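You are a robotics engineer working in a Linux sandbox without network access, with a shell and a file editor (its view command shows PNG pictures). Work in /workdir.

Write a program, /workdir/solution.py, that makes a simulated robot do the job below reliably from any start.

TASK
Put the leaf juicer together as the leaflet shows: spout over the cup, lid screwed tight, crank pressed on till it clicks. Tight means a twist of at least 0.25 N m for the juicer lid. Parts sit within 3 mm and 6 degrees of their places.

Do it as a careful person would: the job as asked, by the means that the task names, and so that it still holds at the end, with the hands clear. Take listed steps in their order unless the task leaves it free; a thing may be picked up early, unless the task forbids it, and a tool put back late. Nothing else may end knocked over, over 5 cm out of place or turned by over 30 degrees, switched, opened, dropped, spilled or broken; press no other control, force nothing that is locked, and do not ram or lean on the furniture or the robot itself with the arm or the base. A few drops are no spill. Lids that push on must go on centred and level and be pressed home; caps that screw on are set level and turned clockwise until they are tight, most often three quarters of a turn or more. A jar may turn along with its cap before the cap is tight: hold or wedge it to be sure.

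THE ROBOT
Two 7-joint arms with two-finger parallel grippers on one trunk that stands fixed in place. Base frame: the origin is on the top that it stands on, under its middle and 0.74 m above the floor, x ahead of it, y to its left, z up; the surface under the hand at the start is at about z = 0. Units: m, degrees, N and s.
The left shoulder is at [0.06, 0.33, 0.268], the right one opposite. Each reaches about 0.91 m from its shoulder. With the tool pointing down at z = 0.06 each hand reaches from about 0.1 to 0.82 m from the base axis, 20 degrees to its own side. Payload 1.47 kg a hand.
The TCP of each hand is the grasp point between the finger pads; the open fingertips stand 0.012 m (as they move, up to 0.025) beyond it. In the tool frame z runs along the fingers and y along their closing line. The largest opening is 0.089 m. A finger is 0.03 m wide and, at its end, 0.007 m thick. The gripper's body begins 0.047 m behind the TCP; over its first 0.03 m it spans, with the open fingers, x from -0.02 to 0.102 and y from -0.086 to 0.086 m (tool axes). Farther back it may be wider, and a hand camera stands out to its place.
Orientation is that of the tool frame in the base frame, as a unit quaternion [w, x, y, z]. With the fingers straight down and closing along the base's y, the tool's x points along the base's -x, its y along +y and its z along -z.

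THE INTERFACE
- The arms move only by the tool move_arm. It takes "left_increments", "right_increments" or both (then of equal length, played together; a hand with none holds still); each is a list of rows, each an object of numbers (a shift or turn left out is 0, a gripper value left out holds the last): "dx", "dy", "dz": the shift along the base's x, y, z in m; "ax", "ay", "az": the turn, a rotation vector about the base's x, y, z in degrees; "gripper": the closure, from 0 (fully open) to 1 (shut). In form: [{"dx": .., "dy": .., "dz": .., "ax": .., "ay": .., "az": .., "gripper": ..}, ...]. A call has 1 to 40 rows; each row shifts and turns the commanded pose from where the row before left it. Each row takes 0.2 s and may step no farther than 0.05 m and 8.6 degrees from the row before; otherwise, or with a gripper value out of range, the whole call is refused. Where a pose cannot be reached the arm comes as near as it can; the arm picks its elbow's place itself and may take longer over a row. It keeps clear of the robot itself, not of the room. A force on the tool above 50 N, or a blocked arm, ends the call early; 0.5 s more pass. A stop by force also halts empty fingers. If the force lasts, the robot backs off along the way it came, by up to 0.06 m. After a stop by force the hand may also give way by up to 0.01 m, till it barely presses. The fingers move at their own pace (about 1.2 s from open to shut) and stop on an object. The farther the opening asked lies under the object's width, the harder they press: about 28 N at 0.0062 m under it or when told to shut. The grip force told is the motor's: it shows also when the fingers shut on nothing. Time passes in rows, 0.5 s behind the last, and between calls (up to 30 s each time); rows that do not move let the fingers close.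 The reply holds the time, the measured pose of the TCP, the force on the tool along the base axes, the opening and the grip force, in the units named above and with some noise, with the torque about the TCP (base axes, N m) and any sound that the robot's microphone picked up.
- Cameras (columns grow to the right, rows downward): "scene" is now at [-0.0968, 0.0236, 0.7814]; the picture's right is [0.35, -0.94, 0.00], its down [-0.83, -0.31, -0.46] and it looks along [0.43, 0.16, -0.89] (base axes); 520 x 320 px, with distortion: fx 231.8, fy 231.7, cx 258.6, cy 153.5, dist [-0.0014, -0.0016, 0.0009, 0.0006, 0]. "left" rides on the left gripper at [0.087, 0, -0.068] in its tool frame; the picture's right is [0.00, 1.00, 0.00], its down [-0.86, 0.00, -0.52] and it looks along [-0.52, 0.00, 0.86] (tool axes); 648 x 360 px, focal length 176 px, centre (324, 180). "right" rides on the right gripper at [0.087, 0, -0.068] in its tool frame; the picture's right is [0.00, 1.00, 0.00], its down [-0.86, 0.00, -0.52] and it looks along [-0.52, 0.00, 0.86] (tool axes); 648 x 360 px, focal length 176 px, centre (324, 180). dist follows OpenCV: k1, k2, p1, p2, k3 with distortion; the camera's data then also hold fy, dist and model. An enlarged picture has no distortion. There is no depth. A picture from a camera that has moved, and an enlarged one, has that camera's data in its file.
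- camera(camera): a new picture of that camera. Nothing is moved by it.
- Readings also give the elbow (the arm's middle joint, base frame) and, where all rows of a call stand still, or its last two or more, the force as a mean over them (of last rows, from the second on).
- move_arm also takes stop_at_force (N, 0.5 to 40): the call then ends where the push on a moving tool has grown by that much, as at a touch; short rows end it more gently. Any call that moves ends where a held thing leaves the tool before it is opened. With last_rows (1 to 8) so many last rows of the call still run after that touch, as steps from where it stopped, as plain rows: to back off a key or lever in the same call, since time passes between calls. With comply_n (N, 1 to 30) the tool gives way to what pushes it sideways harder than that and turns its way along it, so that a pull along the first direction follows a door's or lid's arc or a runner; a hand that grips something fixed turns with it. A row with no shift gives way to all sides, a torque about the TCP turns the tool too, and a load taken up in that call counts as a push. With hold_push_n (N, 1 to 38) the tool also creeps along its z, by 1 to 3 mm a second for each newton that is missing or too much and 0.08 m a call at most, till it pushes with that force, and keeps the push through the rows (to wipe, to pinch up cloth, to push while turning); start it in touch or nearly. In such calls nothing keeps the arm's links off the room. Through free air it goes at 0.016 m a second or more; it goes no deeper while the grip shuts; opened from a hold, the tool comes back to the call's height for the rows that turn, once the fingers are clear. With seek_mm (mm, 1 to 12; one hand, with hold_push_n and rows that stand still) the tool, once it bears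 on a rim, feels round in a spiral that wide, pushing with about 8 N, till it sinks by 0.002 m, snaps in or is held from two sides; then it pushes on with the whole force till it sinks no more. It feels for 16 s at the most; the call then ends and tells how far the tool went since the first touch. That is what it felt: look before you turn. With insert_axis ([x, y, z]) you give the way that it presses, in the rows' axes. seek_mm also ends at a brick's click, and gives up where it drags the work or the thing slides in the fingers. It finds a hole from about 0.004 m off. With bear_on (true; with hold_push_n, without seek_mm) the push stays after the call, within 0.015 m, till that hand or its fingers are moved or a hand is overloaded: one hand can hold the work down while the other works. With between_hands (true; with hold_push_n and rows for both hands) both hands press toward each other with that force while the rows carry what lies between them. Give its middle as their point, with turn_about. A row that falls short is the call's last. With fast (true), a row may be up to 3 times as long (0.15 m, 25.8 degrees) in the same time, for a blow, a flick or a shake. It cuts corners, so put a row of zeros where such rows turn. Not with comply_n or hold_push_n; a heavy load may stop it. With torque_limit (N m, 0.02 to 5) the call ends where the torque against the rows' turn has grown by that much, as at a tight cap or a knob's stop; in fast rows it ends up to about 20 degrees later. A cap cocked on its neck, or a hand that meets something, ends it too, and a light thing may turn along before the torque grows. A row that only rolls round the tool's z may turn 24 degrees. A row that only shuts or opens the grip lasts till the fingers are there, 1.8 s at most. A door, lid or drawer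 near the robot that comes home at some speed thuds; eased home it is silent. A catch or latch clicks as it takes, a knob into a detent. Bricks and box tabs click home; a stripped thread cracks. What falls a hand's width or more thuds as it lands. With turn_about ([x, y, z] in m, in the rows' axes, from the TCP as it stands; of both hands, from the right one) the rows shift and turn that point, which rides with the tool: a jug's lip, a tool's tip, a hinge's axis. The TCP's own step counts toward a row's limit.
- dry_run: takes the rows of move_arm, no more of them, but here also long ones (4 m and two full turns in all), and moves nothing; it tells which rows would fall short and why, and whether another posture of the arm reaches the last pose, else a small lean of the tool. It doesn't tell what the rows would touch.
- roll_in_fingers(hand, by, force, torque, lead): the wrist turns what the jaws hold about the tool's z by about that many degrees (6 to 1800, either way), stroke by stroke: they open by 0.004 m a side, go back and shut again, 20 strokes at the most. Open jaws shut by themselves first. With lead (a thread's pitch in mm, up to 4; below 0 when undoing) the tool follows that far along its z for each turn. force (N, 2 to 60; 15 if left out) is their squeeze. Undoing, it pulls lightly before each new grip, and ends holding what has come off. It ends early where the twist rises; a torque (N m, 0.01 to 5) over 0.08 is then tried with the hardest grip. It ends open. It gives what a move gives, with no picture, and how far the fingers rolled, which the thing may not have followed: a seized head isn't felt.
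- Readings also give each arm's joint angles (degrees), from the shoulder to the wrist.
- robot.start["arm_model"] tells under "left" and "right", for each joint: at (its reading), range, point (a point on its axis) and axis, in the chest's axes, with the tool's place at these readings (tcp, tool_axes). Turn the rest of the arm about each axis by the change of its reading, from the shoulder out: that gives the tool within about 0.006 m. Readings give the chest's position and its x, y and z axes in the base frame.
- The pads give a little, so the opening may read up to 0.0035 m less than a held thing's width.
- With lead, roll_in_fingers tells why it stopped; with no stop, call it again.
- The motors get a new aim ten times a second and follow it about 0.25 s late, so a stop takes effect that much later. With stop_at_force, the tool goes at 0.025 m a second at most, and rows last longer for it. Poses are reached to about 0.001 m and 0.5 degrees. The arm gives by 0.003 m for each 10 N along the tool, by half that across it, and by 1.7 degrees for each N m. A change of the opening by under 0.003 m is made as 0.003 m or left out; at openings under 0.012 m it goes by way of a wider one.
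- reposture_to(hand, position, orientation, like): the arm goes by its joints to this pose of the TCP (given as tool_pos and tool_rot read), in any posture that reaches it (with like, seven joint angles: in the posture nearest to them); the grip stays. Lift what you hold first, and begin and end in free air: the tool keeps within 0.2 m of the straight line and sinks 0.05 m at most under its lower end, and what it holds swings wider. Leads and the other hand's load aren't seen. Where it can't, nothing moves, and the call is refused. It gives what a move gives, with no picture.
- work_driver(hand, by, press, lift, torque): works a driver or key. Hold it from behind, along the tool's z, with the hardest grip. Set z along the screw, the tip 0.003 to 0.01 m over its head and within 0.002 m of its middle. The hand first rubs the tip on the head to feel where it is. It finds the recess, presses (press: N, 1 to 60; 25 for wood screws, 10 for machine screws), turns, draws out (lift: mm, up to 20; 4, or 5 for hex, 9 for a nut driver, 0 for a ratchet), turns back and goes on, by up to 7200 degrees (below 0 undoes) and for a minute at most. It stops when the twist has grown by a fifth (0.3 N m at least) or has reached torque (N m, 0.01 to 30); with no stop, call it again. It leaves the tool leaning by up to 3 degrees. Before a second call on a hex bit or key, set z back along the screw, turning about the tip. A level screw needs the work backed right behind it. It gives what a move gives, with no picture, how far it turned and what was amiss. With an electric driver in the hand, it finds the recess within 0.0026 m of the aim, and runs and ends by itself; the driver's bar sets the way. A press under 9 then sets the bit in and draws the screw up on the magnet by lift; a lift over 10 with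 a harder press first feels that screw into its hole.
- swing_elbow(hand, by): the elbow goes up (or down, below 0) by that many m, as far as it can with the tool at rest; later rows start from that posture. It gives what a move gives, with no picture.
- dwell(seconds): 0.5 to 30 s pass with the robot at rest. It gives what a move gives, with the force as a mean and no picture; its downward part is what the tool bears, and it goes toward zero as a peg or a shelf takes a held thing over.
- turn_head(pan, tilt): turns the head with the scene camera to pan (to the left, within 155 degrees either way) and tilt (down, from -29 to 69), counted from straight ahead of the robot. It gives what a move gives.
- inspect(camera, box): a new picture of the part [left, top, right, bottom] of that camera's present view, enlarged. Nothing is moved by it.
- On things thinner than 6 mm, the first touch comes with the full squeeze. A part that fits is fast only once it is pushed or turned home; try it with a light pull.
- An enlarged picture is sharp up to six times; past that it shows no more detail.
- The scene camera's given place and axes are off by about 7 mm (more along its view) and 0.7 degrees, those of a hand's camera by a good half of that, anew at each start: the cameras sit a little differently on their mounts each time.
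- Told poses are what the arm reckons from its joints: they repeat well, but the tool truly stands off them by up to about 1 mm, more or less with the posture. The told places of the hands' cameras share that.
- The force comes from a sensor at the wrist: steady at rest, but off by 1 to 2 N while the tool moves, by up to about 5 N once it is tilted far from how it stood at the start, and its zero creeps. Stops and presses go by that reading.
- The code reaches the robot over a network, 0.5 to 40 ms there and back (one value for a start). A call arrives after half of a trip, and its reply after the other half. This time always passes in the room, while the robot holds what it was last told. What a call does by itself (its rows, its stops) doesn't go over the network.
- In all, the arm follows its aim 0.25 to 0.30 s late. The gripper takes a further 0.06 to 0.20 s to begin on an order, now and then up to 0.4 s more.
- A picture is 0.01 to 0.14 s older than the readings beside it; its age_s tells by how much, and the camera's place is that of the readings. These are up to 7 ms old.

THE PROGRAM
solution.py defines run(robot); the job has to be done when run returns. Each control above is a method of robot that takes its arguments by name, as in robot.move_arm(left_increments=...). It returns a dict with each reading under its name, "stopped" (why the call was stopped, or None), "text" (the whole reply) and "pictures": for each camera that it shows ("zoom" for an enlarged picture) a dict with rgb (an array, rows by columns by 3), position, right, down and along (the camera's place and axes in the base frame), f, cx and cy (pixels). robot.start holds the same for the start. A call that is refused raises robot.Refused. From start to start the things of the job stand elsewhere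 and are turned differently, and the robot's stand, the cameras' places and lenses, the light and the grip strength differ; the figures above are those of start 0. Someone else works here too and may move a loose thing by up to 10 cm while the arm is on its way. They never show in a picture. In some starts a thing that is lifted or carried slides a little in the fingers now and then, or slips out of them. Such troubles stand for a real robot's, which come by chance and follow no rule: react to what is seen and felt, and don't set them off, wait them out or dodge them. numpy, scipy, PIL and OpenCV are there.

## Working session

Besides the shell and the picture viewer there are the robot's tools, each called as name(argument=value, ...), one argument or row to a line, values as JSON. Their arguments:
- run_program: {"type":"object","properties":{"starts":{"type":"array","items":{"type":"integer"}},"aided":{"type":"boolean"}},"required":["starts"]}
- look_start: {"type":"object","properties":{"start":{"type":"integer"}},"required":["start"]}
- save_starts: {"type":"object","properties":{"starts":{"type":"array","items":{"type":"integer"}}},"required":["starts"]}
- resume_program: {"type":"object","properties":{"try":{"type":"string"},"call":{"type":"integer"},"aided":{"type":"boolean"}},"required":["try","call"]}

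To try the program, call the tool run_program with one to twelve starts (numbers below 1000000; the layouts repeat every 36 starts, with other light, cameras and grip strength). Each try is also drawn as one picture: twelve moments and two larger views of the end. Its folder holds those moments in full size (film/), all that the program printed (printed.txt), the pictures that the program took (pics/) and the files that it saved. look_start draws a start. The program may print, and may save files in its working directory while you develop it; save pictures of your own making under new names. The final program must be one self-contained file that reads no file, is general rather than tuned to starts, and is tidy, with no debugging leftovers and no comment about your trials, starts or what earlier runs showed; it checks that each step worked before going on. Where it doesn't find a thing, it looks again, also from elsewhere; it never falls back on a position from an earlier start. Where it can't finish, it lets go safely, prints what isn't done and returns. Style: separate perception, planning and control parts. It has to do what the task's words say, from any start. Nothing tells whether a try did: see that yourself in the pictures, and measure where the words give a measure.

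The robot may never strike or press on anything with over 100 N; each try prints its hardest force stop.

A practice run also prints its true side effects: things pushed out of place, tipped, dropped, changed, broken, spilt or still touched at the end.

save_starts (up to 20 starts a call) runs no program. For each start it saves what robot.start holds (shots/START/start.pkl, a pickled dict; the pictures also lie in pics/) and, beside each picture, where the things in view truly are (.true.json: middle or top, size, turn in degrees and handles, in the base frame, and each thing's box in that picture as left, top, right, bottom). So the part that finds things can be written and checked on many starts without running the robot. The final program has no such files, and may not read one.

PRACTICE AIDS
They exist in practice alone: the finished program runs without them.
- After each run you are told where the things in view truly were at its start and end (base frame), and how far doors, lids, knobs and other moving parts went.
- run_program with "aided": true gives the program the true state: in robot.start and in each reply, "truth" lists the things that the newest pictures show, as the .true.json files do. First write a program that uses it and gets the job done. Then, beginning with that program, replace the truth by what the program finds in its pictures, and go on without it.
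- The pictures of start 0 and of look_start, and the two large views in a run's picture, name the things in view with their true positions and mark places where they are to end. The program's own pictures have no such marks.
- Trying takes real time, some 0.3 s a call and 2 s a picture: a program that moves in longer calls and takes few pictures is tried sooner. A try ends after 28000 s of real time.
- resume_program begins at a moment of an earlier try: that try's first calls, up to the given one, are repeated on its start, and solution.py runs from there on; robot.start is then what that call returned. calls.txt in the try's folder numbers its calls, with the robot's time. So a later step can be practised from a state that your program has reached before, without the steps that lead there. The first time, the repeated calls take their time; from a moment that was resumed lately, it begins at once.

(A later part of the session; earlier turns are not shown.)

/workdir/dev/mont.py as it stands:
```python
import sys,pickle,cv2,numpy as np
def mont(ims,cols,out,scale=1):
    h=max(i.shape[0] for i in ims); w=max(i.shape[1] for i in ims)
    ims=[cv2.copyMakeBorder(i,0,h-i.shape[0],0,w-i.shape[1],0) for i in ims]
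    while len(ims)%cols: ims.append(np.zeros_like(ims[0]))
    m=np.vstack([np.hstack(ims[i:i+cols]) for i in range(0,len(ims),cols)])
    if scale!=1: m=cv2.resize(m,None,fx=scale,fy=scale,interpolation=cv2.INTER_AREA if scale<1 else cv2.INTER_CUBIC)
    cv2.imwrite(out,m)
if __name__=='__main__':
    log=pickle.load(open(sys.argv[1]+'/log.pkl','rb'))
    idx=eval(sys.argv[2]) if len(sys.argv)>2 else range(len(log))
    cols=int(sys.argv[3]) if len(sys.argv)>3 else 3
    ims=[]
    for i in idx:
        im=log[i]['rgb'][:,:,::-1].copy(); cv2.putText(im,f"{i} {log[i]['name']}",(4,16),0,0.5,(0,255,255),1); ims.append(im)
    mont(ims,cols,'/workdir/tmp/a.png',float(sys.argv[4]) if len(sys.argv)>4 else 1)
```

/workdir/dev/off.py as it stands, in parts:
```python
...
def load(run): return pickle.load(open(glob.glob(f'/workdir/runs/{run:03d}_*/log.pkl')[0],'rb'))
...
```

```bash
cd /workdir; cat tmp/f1b.py; cat tmp/layouts.txt | head -60; head -c 3500 runs/014_start27/printed.txt; ls runs/014_start27; cat dev/e10.py
```

```text
exec(open('/workdir/tmp/f1.py').read().split("if __name__")[0])
par.update(c0=4.8,c1=-3,c2=-10,c3=-5,c4=0,c5=0)
cam={f'c{i}':8 for i in range(6)}
posef=dict(bx=5,by=5,byaw=3,Rx=.5,Ry=.5)
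par=dimfit(build,par,{**cam,**posef},(15,12,8))
dims={k:3 for k in 'o i h f t x0 x1 py s0 s1 sy ro ri rh rx Ro Ri Rh'.split()}
par=dimfit(build,par,{**cam,**posef,**dims},(8,5,3,2))
par['more']=1
d2={k:2 for k in 'Cb Co Ci Ch Cf Cx Cy Bo Bi Bh Bx By Bf Bb sr sr2 sh'.split()}
par=dimfit(build,par,d2,(8,5,3))
par=dimfit(build,par,{**cam,**posef,**dims,**d2},(3,2,2))
pickle.dump(par,open('/workdir/tmp/par1.pkl','wb'))
b=build(par)
mont([overlay(v,[(s,f)],1) for v,s,f in [b[i] for i in (0,1,4,5,11,12,13,14,15)]],3,'/workdir/tmp/a.png')
0 [0.4088, 0.4934, 0.2935] [0.3867, 0.0656, 0.3649] [20.5, 62.6] [0.0, -0.0, 0.2681]
     juice cup [0.521, 0.388, 0.026] [0.052, 0.052, 0.052] -133.0 0
     foam sieve [0.701, 0.464, 0.012] [0.054, 0.053, 0.024] 28.0 0
     spouted bowl [0.221, 0.184, 0.035] [0.084, 0.052, 0.07] 116.0 0
     strainer basket [0.056, 0.203, 0.031] [0.044, 0.044, 0.061] -150.0 0
     seal ring [0.44, 0.123, 0.005] [0.052, 0.051, 0.01] 13.0 0
     juicer auger [0.332, 0.36, 0.053] [0.036, 0.036, 0.105] 9.0 0
     juicer lid [0.425, 0.509, 0.022] [0.06, 0.06, 0.043] -156.0 0
     juicer crank [0.563, 0.178, 0.011] [0.087, 0.022, 0.042] -4.0 90
     juicer leaflet [0.221, 0.594, 0.133] [0.42, 0.193, 0.265] 34.0 0
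1 [0.4996, -0.0085, 0.3181] [0.3619, -0.5543, 0.32] [-37.6, 59.1] [-0.0, 0.0, 0.268]
     juice cup [0.168, -0.45, 0.026] [0.052, 0.052, 0.052] -176.0 0
     foam sieve [0.394, -0.396, 0.012] [0.054, 0.053, 0.024] 148.0 0
     spouted bowl [0.171, -0.214, 0.035] [0.084, 0.052, 0.07] -64.0 0
     strainer basket [0.177, -0.033, 0.031] [0.044, 0.044, 0.061] -22.0 0
     seal ring [0.204, 0.165, 0.005] [0.052, 0.051, 0.01] -83.0 0
     juicer auger [0.406, -0.148, 0.053] [0.036, 0.036, 0.105] 13.0 0
     juicer lid [0.262, -0.661, 0.022] [0.06, 0.06, 0.043] 85.0 0
     juicer crank [0.401, -0.604, 0.011] [0.087, 0.022, 0.042] 121.0 90
     juicer leaflet [0.631, -0.343, 0.133] [0.42, 0.193, 0.265] -93.0 0
2 [0.3908, -0.0236, 0.3826] [0.3661, -0.5086, 0.3752] [-24.4, 59.5] [0.0002, 0.0001, 0.268]
     juice cup [0.27, -0.4, 0.026] [0.052, 0.052, 0.052] 47.0 0
     foam sieve [0.495, -0.309, 0.012] [0.054, 0.053, 0.024] 113.0 0
     spouted bowl [0.234, -0.106, 0.035] [0.084, 0.052, 0.07] 149.0 0
     strainer basket [0.089, -0.2, 0.031] [0.044, 0.044, 0.061] 90.0 0
     seal ring [0.274, -0.016, 0.005] [0.052, 0.051, 0.01] 148.0 0
     juicer auger [0.407, -0.138, 0.053] [0.036, 0.036, 0.105] -139.0 0
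     juicer lid [0.464, -0.498, 0.022] [0.06, 0.06, 0.043] 40.0 0
     juicer crank [0.577, -0.552, 0.011] [0.087, 0.022, 0.042] 105.0 90
     juicer leaflet [0.594, -0.036, 0.133] [0.42, 0.193, 0.265] -55.0 0
3 [0.4618, -0.0151, 0.3616] [0.4208, -0.4834, 0.2756] [-25.2, 67.7] [0.0, 0.0, 0.2679]
     juice cup [0.313, -0.181, 0.026] [0.052, 0.052, 0.052] -119.0 0
     foam sieve [0.304, -0.288, 0.012] [0.054, 0.053, 0.024] 7.0 0
     spouted bowl [0.177, -0.092, 0.035] [0.084, 0.052, 0.07] 123.0 0
     strainer basket [0.22, 0.027, 0.031] [0.044, 0.044, 0.061] -137.0 0
     seal ring [0.118, 0.189, 0.005] [0.052, 0.051, 0.01] 131.0 0
     juicer auger [0.228, 0.19, 0.053] [0.036, 0.036, 0.105] 140.0 0
     juicer lid [0.244, -0.511, 0.022] [0.06, 0.06, 0.043] 157.0 0
     juicer crank [0.194, -0.686, 0.011] [0.087, 0.022, 0.042] -117.0 90
     juicer leaflet [0.529, -0.234, 0.133] [0.42, 0.193, 0.265] -82.0 0
4 [0.4625, -0.0019, 0.3556] [0.3552, -0.3664, 0.3644] [-14.2, 64.2] [-0.0002, 0.0001, 0.268]
     juice cup [0.641, -0.305, 0.026] [0.052, 0.052, 0.052] -85.0 0
     foam sieve [0.435, -0.543, 0.012] [0.054, 0.053, 0.024] -51.0 0
     spouted bowl [0.386, -0.112, 0.035] [0.084, 0.052, 0.07] -61.0 0
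     strainer basket [0.263, 0.009, 0.031] [0.044, 0.044, 0.061] 113.0 0
     seal ring [0.017, 0.145, 0.005] [0.052, 0.051, 0.01] 0.0 0
     juicer auger [0.092, 0.021, 0.053] [0.036, 0.036, 0.105] -64.0 0
     juicer lid [0.496, -0.152, 0.022] [0.06, 0.06, 0.043] 63.0 0
     juicer crank [0.445, -0.368, 0.011] [0.087, 0.022, 0.042] 44.0 90
     juicer leaflet [0.59, 0.022, 0.133] [0.42, 0.193, 0.265] -48.0 0
5 [0.3682, 0.1309, 0.3246] [0.3385, -0.1982, 0.3712] [6.8, 67.3] [0.0002, -0.0001, 0.268]
     juice cup [0.093, -0.074, 0.026] [0.052, 0.052, 0.052] -159.0 0
     foam sieve [0.03, 0.105, 0.012] [0.054, 0.053, 0.024] -71.0 0
     spouted bowl [0.269, -0.179, 0.035] [0.084, 0.052, 0.07] 68.0 0
     strainer basket [0.513, -0.088, 0.031] [0.044, 0.044, 0.061] 157.0 0
     seal ring [0.368, -0.117, 0.005] [0.052, 0.051, 0.01] -23.0 0
     juicer auger [0.378, 0.046, 0.053] [0.036, 0.036, 0.105] 78.0 0
     juicer lid [0.109, 0.183, 0.022] [0.06, 0.06, 0.043] -130.0 0
     juicer crank [-0.044, 0.254, 0.011] [0.087, 0.022, 0.042] 138.0 90
6 [0.4623, -0.0251, 0.3518] [0.4138, -0.4894, 0.3108] [-26.1, 64.6] [-0.0001, 0.0001, 0.2678]
post right [ 0.117 -0.05   0.2  ] want [ 79. -36.   0. 153.  -0.  63.  79.] got [ 76. -36.   2. 153.   2.  63.  77.] dq 38.0 t 1.5 err [-0.0002  0.0001  0.0001]  ['stops so far: 1, the hardest at 50 N']
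ring right [0.117, -0.0488, 0.0308] F [0.1, 0.3, 0.0] M [-0.05, 0.0, 0.01] w 0.0088 g 27.7 q [72.8, -8.3, 6.5, 166.2, 1.4, 22.0, 78.0]  ['stops so far: 1, the hardest at 50 N']
   truth seal ring [0.117, -0.028, 0.184] -16.0 0 {'foot_top_z': [0.179, 0.189]}
 right [0.1166, -0.0496, 0.2097] F [0.1, 0.2, 0.1] M [-0.04, 0.01, 0.0] w 0.0088 g 27.9 q [75.6, -36.7, 2.9, 152.2, 1.5, 64.3, 77.4]  ['stops so far: 1, the hardest at 50 N']
post right [ 0.238 -0.197  0.26 ] want [ 37. -53.   0. 153.  -0.  81.  37.] got [ 35. -53.   1. 152.   1.  81.  36.] dq 40.0 t 1.5 err [-0.0003 -0.0003 -0.0001]  ['stops so far: 1, the hardest at 50 N']
STOP stopped in row 5 (right hand): the force on the tool changed by as much as was asked; the commanded pose now lies on the row's line, as far along as the tool got
put seal ring right [0.2373, -0.1961, 0.1826] F [0.0, -0.2, 0.9] M [-0.02, 0.0, 0.0] w 0.008 g 27.9 q [35.0, -52.2, 1.7, 164.7, 1.7, 67.7, 35.3] stopped in row 5 (right hand): the force on the tool changed ['stops so far: 1, the hardest at 50 N']
   bottom at 0.1519
   truth seal ring [0.237, -0.174, 0.153] -23.0 0 {'foot_top_z': [0.148, 0.158]}
post right [ 0.365 -0.186  0.2  ] want [ 25. -24.   0. 145.   0.  59.  55.] got [ 24. -24.   1. 145.   1.  59.  55.] dq 30.0 t 1.3 err [-0.0001  0.     -0.0006]  ['stops so far: 1, the hardest at 50 N']
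pick juicer auger right [0.3648, -0.186, 0.1023] F [0.0, 0.2, 0.1] M [-0.05, 0.04, 0.0] w 0.012 g 27.8 q [23.6, -13.3, 1.6, 154.1, 1.1, 39.0, 54.3]  ['stops so far: 1, the hardest at 50 N']
post right [ 0.238 -0.175  0.33 ] want [ 41. -48.   0. 139.  -0.  89.  41.] got [ 41. -48.   0. 139.   0.  90.  41.] dq 20.0 t 1.1 err [-0.0005  0.      0.0002]  ['stops so far: 1, the hardest at 50 N']
STOP stopped in row 19 (right hand): the force on the tool changed by as much as was asked; the commanded pose now lies on the row's line, as far along as the tool got
put juicer auger right [0.2386, -0.1746, 0.2015] F [0.0, -0.3, 0.8] M [-0.02, 0.05, 0.0] w 0.012 g 27.4 q [40.8, -48.9, 0.2, 160.2, 0.2, 68.8, 40.5] stopped in row 19 (right hand): the force on the tool change ['stops so far: 1, the hardest at 50 N']
   bottom at 0.09920000000000001
   truth juicer auger [0.239, -0.175, 0.152] 49.0 0 {'foot_top_z': [0.099, 0.205]}
post right [ 0.281 -0.382  0.2  ] want [-13. -52.   0. 162.  -0.  70.  17.] got [-13. -52.   0. 162.   0.  70.  17.] dq 54.0 t 1.8 err [-0.0004  0.0001 -0.0001]  ['stops so far: 1, the hardest at 50 N']
pick juicer lid right [0.2814, -0.3827, 0.0309] F [0.2, 0.3, 0.7] M [-0.06, 0.02, 0.01] w 0.0604 g 27.6 q [-13.4, -21.3, 0.1, 177.6, -0.1, 23.5, 16.9]  ['stops so far: 1, the hardest at 50 N']
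post right [ 0.238 -0.175  0.3  ] want [ 41. -49.   0. 144.  -0.  85. -50.] got [ 41. -49.   0. 144.   0.  85. -50.] dq 67.0 t 2.0 err [ 0.0002  0.     -0.0002]  ['stops so far: 1, the hardest at 50 N']
STOP stopped in row 17 (right hand): the force on the tool changed by as much as was asked; the commanded pose now lies on the row's line, as far along as the tool got
put juicer lid right [0.2388, -0.1739, 0.1882] F [-0.2, 0.1, 0.5] M [0.0, 0.02, 0.0] w 0.0604 g 27.0 q [40.5, -48.3, 0.6, 162.1, 0.3, 66.1, -50.0] stopped in row 17 (right hand): the force on the tool change ['stops so far: 1, the hardest at 50 N']calls.txt
film
film.png
log.pkl
pics
printed.txt
solution.py
def run(robot):
    j=Job(robot); x=j.x; h='right'
    B=np.array([0.238,-0.175]);
    P=j.C('seal ring')
    o=down(180)@[0,0.0215,0]
    post(x,h,[P[0]+o[0],P[1]+o[1],0.2],down(180))
    x.grip(h,0.019)
    j.exact(h,[P[0]+o[0],P[1]+o[1],0.030],down(180))
    x.grip(h,0); x.show(h,'ring')
    x.rel(h,[0,0,0.18]); x.zoom(h,np.array([P[0],P[1],0.185]),0.04,'ring up'); j.tr('seal ring'); x.show(h)
    d=x.pose(h)[0]-j.C('seal ring')
    j.put('right','seal ring',B+d[:2],0.148,d[2]+0.005,180,0.006,0.015,zt=0.26,f=3)
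    z=j.pick('right','juicer auger',j.C('juicer auger'),0.078,0.012,150)
    j.put('right','juicer auger',B,0.1,z,180,0.012,0.07,zt=0.33)
    z=j.pick('right','juicer lid',j.C('juicer lid'),0.010,0.06,150)
    j.put('right','juicer lid',B,0.14,z,150+(-90+10-159),0.06,0.075,zt=0.3,rel=False)
    x.upd(robot.move_arm(right_increments=[{}]*12,hold_push_n=5)); x.show(h,'push');x.upd(robot.camera(camera='right')); j.tr('juicer lid')
    r=x.upd(robot.roll_in_fingers(hand=h,by=1080,force=25,torque=0.4,lead=4)); x.show(h,'roll')
    x.upd(robot.camera(camera='right')); j.tr('juicer lid')
    x.rel(h,[0,0,0.1]); x.zoom(h,np.array([B[0],B[1],0.17]),0.045,'lid on')
    # crank
    c=j.C('juicer crank'); yw=np.radians(x.truth['juicer crank']['yaw'])
    ex=np.array([np.cos(yw),np.sin(yw),0]); ey=np.array([0,0,1.]); ez=np.cross(ex,ey)
    Rc=np.c_[ex,ey,ez]; O=c-Rc@[0.0325,0,0.021]
    a=np.radians(25); d=-np.array([0,np.cos(a),np.sin(a)]); xt=np.array([0,-np.sin(a),np.cos(a)])
    Rg=np.c_[xt,np.cross(d,xt),d]; pg=np.array([0.065,0,0.026])-d*(0.025-0.003)
    R=Rc@Rg; p=O+Rc@pg
    post(x,h,p+[0,0,0.2],R); x.grip(h,0.042)
    j.exact(h,p-R[:,2]*0.05,R); x.zoom(h,c,0.05,'crank before'); j.exact(h,p,R); x.grip(h,0); x.show(h,'crank')
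    x.rel(h,[0,0,0.15]); x.zoom(h,c+[0,0,0.15],0.06,'crank held'); j.tr('juicer crank')
    Ru=Rz(200); O2=np.array([0.42,-0.42,0]); R=Ru@Rg; p=O2+Ru@pg
    post(x,h,p+[0,0,0.15],R); x.zoom(h,O2+[-0.03,0,0.17],0.06,'crank held'); j.tr('juicer crank')
    j.exact(h,p+[0,0,0.012],R); x.go(h,p-[0,0,0.005],R,step=0.004,stop_at_force=3); x.show(h,'down'); print(p)
    x.grip(h,0.04); x.rel(h,[0,0,0.12]); x.zoom(h,O2+[-0.03,0,0.02],0.06,'crank up'); j.tr('juicer crank')
    t=x.truth['juicer crank']; O3=np.array(t['centre'])-Rz(t['yaw'])@[0.0325,0,0.021]
    z=j.pick(h,'juicer crank',O3,0.004,0.022,t['yaw'])
    x.upd(robot.camera(camera='right')); j.tr('juicer auger'); A=j.C('juicer auger')
    j.put(h,'juicer crank',A[:2],0.19,z,-90,0.022,0.025,zt=0.3,rel=False,f=4)
    for f in (6,10,15,20,25,30):
        r=x.upd(robot.move_arm(right_increments=[{}]*6,hold_push_n=f)); x.show(h,'push %d'%f);x.upd(robot.camera(camera='right')); j.tr('juicer crank')
        if 'click' in r['text']: print(r['text'],r.keys()); break
    x.grip(h,0.04); x.rel(h,[0,0,0.1]); x.zoom(h,np.array([B[0],B[1]-0.03,0.2]),0.06,'done'); j.tr('juicer crank')
    x.save()
```

```bash
cd /workdir; python3 - <<'E'
import pickle,glob
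for r in (5,6,7,8,9,10,11,12,13,14):
    f=glob.glob(f'runs/{r:03d}_*/log.pkl')
    if not f: print(r,'none'); continue
    L=pickle.load(open(f[0],'rb'))
    print(r,[(i,p['name'],p['cam'][0]) for i,p in enumerate(L)])
E
```

```text
5 [(0, 'bowl top', 'l'), (1, 'bowl obl', 'l'), (2, 'basket top', 'l'), (3, 'basket obl', 'l'), (4, 'crank top', 'r'), (5, 'crank obl', 'r'), (6, 'lid top', 'r'), (7, 'lid obl', 'r'), (8, 'sieve top', 'r'), (9, 'sieve obl', 'r'), (10, 'auger top', 'r'), (11, 'auger obl', 'r'), (12, 'base top', 'r'), (13, 'base obl', 'r')]
6 [(0, 'lid own', 'r'), (1, 'lid side', 'l'), (2, 'lid under', 'l'), (3, 'sieve own', 'r'), (4, 'sieve side', 'l'), (5, 'sieve under', 'l'), (6, 'auger own', 'r'), (7, 'auger side', 'l'), (8, 'auger under', 'l'), (9, 'bowl own', 'l'), (10, 'bowl side', 'r'), (11, 'bowl under', 'r'), (12, 'basket own', 'l'), (13, 'basket side', 'r'), (14, 'basket under', 'r')]
7 [(0, 'mast', 'l'), (1, 'mast', 'l'), (2, 'mast', 'l'), (3, 'arm', 'l'), (4, 'arm', 'l')]
8 [(0, 'base', 'l'), (1, 'base', 'l'), (2, 'base', 'l'), (3, 'base', 'l'), (4, 'base', 'l'), (5, 'base', 'l'), (6, 'base', 'l'), (7, 'cup', 'l'), (8, 'cup', 'l'), (9, 'cup', 'l'), (10, 'ring', 'l'), (11, 'ring', 'l'), (12, 'ring', 'l'), (13, 'bowl', 'l'), (14, 'bowl', 'l'), (15, 'bowl', 'l'), (16, 'basket', 'r'), (17, 'basket', 'r'), (18, 'basket', 'r'), (19, 'ring own', 'r'), (20, 'ring side', 'l'), (21, 'ring side', 'l'), (22, 'ring side', 'l'), (23, 'crank own', 'r'), (24, 'crank side', 'l'), (25, 'crank side', 'l'), (26, 'crank side', 'l'), (27, 'bowl own', 'r'), (28, 'bowl side', 'l'), (29, 'bowl side', 'l'), (30, 'bowl side', 'l')]
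9 [(0, 'juice cup own', 'l'), (1, 'juice cup above', 'l'), (2, 'juice cup after', 'l'), (3, 'foam sieve own', 'r'), (4, 'foam sieve above', 'r'), (5, 'foam sieve after', 'r'), (6, 'spouted bowl own', 'l'), (7, 'spouted bowl above', 'l'), (8, 'spouted bowl above', 'r'), (9, 'spouted bowl after', 'l'), (10, 'spouted bowl after', 'r')]
10 [(0, 'strainer basket own', 'r'), (1, 'strainer basket after', 'r'), (2, 'seal ring own', 'r'), (3, 'seal ring after', 'r'), (4, 'juicer auger own', 'r'), (5, 'juicer auger after', 'r'), (6, 'side', 'l')]
11 [(0, 'ring 0.049', 'r'), (1, 'ring 0.048', 'r'), (2, 'ring 0.047', 'r'), (3, 'ring 0.046', 'r'), (4, 'ring 0.044', 'r'), (5, 'seal ring own', 'r'), (6, 'seal ring after', 'r'), (7, 'juicer auger own', 'r'), (8, 'juicer auger after', 'r'), (9, 'juicer lid own', 'r'), (10, 'lid on', 'r')]
12 [(0, 'ring before', 'r'), (1, 'ring pinched', 'r'), (2, 'ring up', 'r'), (3, 'ring up', 'r'), (4, 'seal ring after', 'r'), (5, 'juicer auger own', 'r'), (6, 'juicer auger after', 'r'), (7, 'juicer lid own', 'r'), (8, 'lid on', 'r')]
13 []
14 [(0, 'ring up', 'r'), (1, 'seal ring after', 'r'), (2, 'juicer auger own', 'r'), (3, 'juicer auger after', 'r'), (4, 'juicer lid own', 'r'), (5, 'lid on', 'r'), (6, 'crank before', 'r'), (7, 'crank held', 'r'), (8, 'crank held', 'r'), (9, 'crank up', 'r'), (10, 'juicer crank own', 'r'), (11, 'done', 'r')]
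```

View /workdir/start0/pics/000_scene.png

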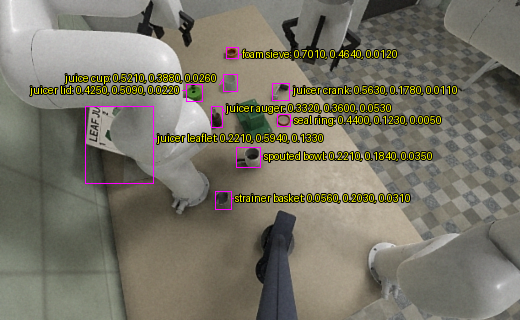

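```bash
cd /workdir; python3 dev/mont.py runs/014_start27 "range(12)" 3 0.9; cp tmp/a.png tmp/b.png;  python3 dev/mont.py runs/005_start27 "range(14)" 3 0.9
```

```text
(no output)
```

View /workdir/tmp/b.png

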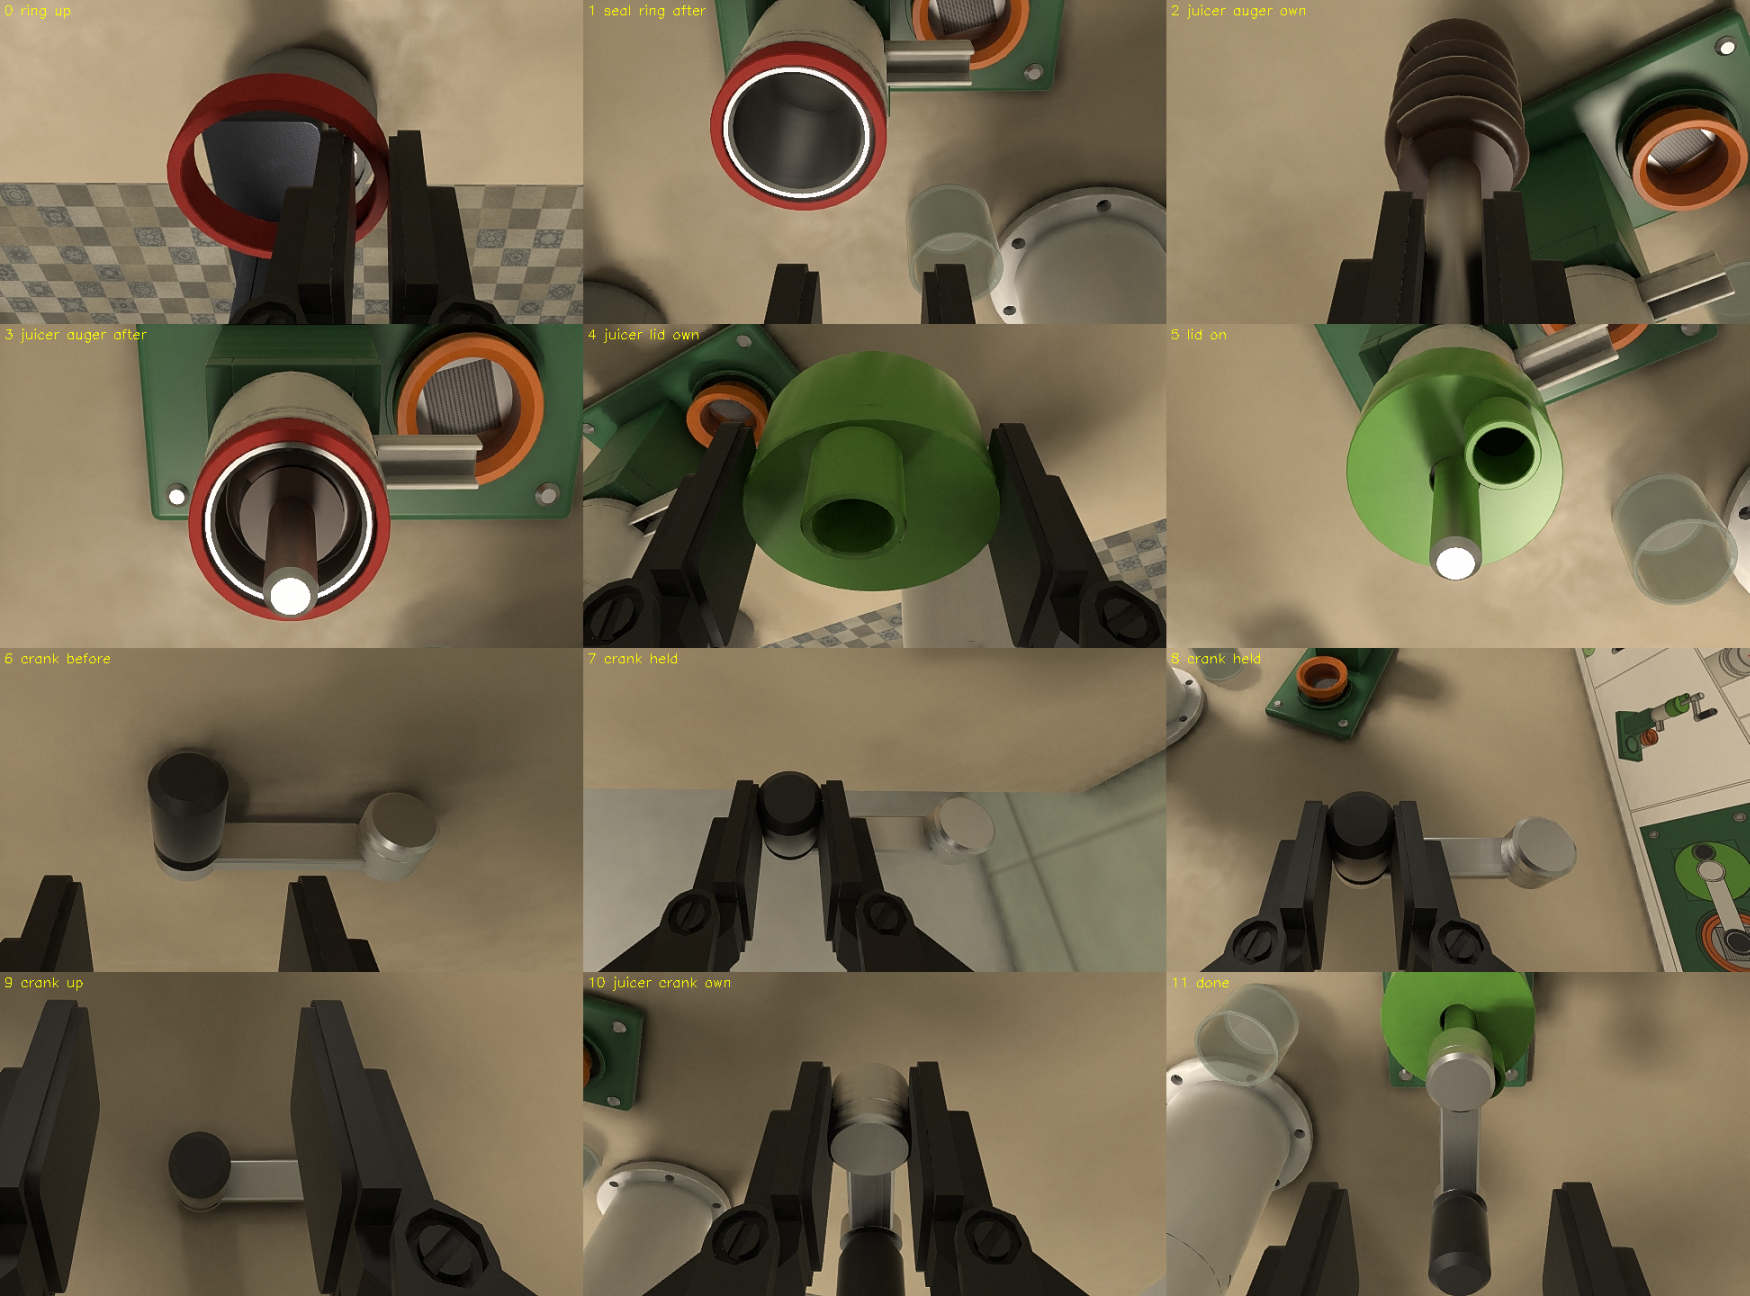

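View /workdir/tmp/a.png

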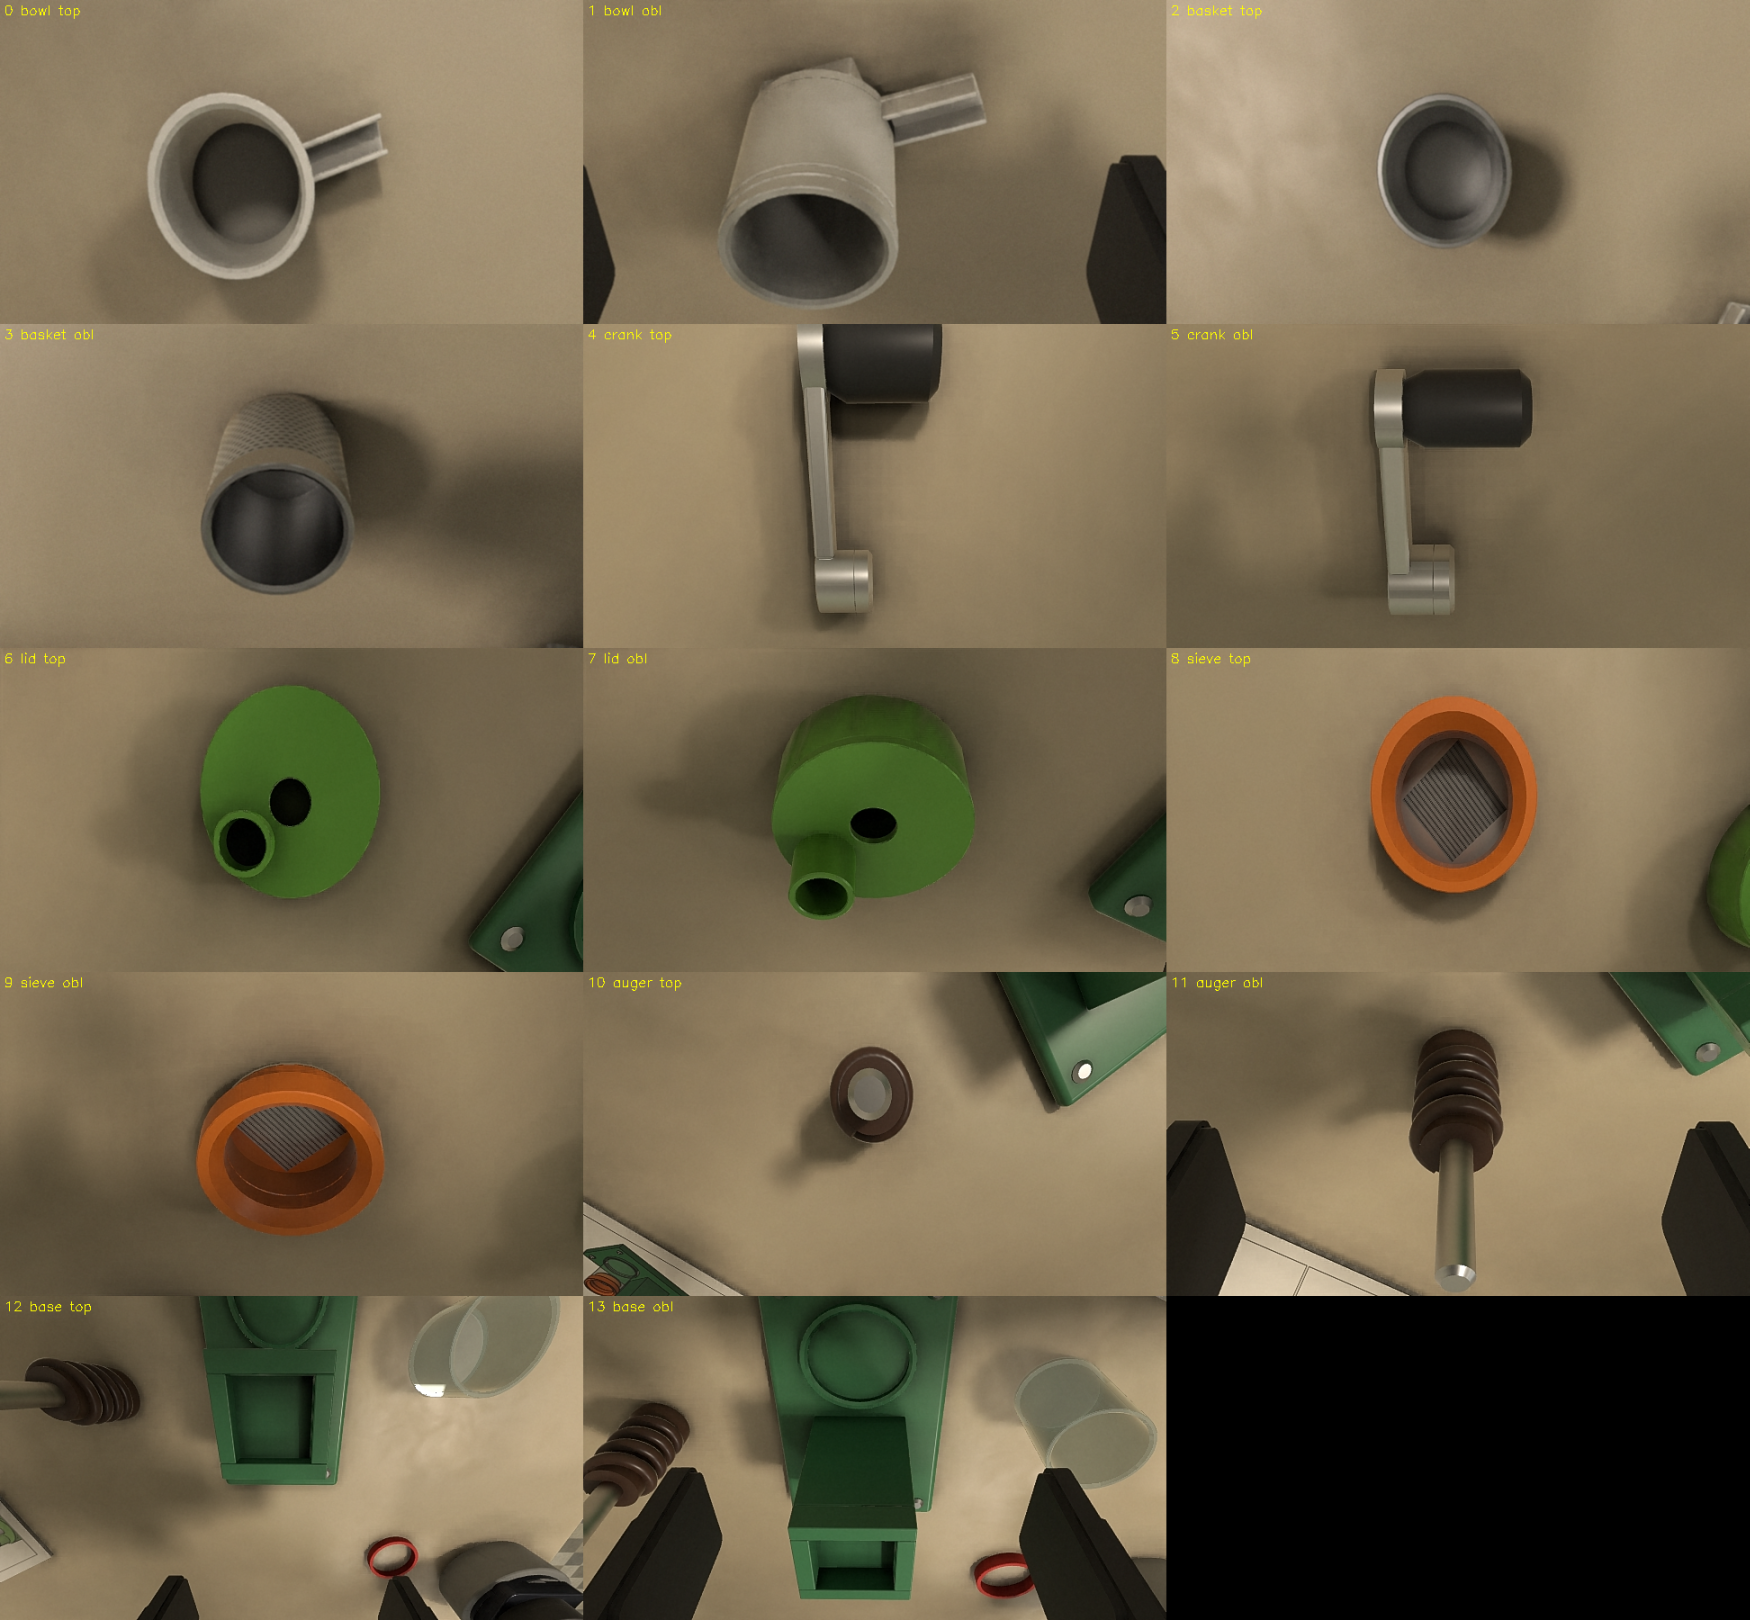

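```bash
cd /workdir; python3 dev/mont.py runs/007_start27 "range(5)" 3 0.9; cp tmp/a.png tmp/b.png;  python3 dev/mont.py runs/006_start27 "[1,2,4,5,7,8]" 3 0.9; cp tmp/a.png tmp/c.png;  python3 dev/mont.py runs/008_start27 "[16,17,24,25,26,28,29,30,8]" 3 0.9
python3 - <<'E'
import cv2,numpy as np
cv2.imwrite('/workdir/tmp/a.png',np.vstack([cv2.imread('/workdir/tmp/c.png'),cv2.imread('/workdir/tmp/a.png')]))
E
```

```text
(no output)
```

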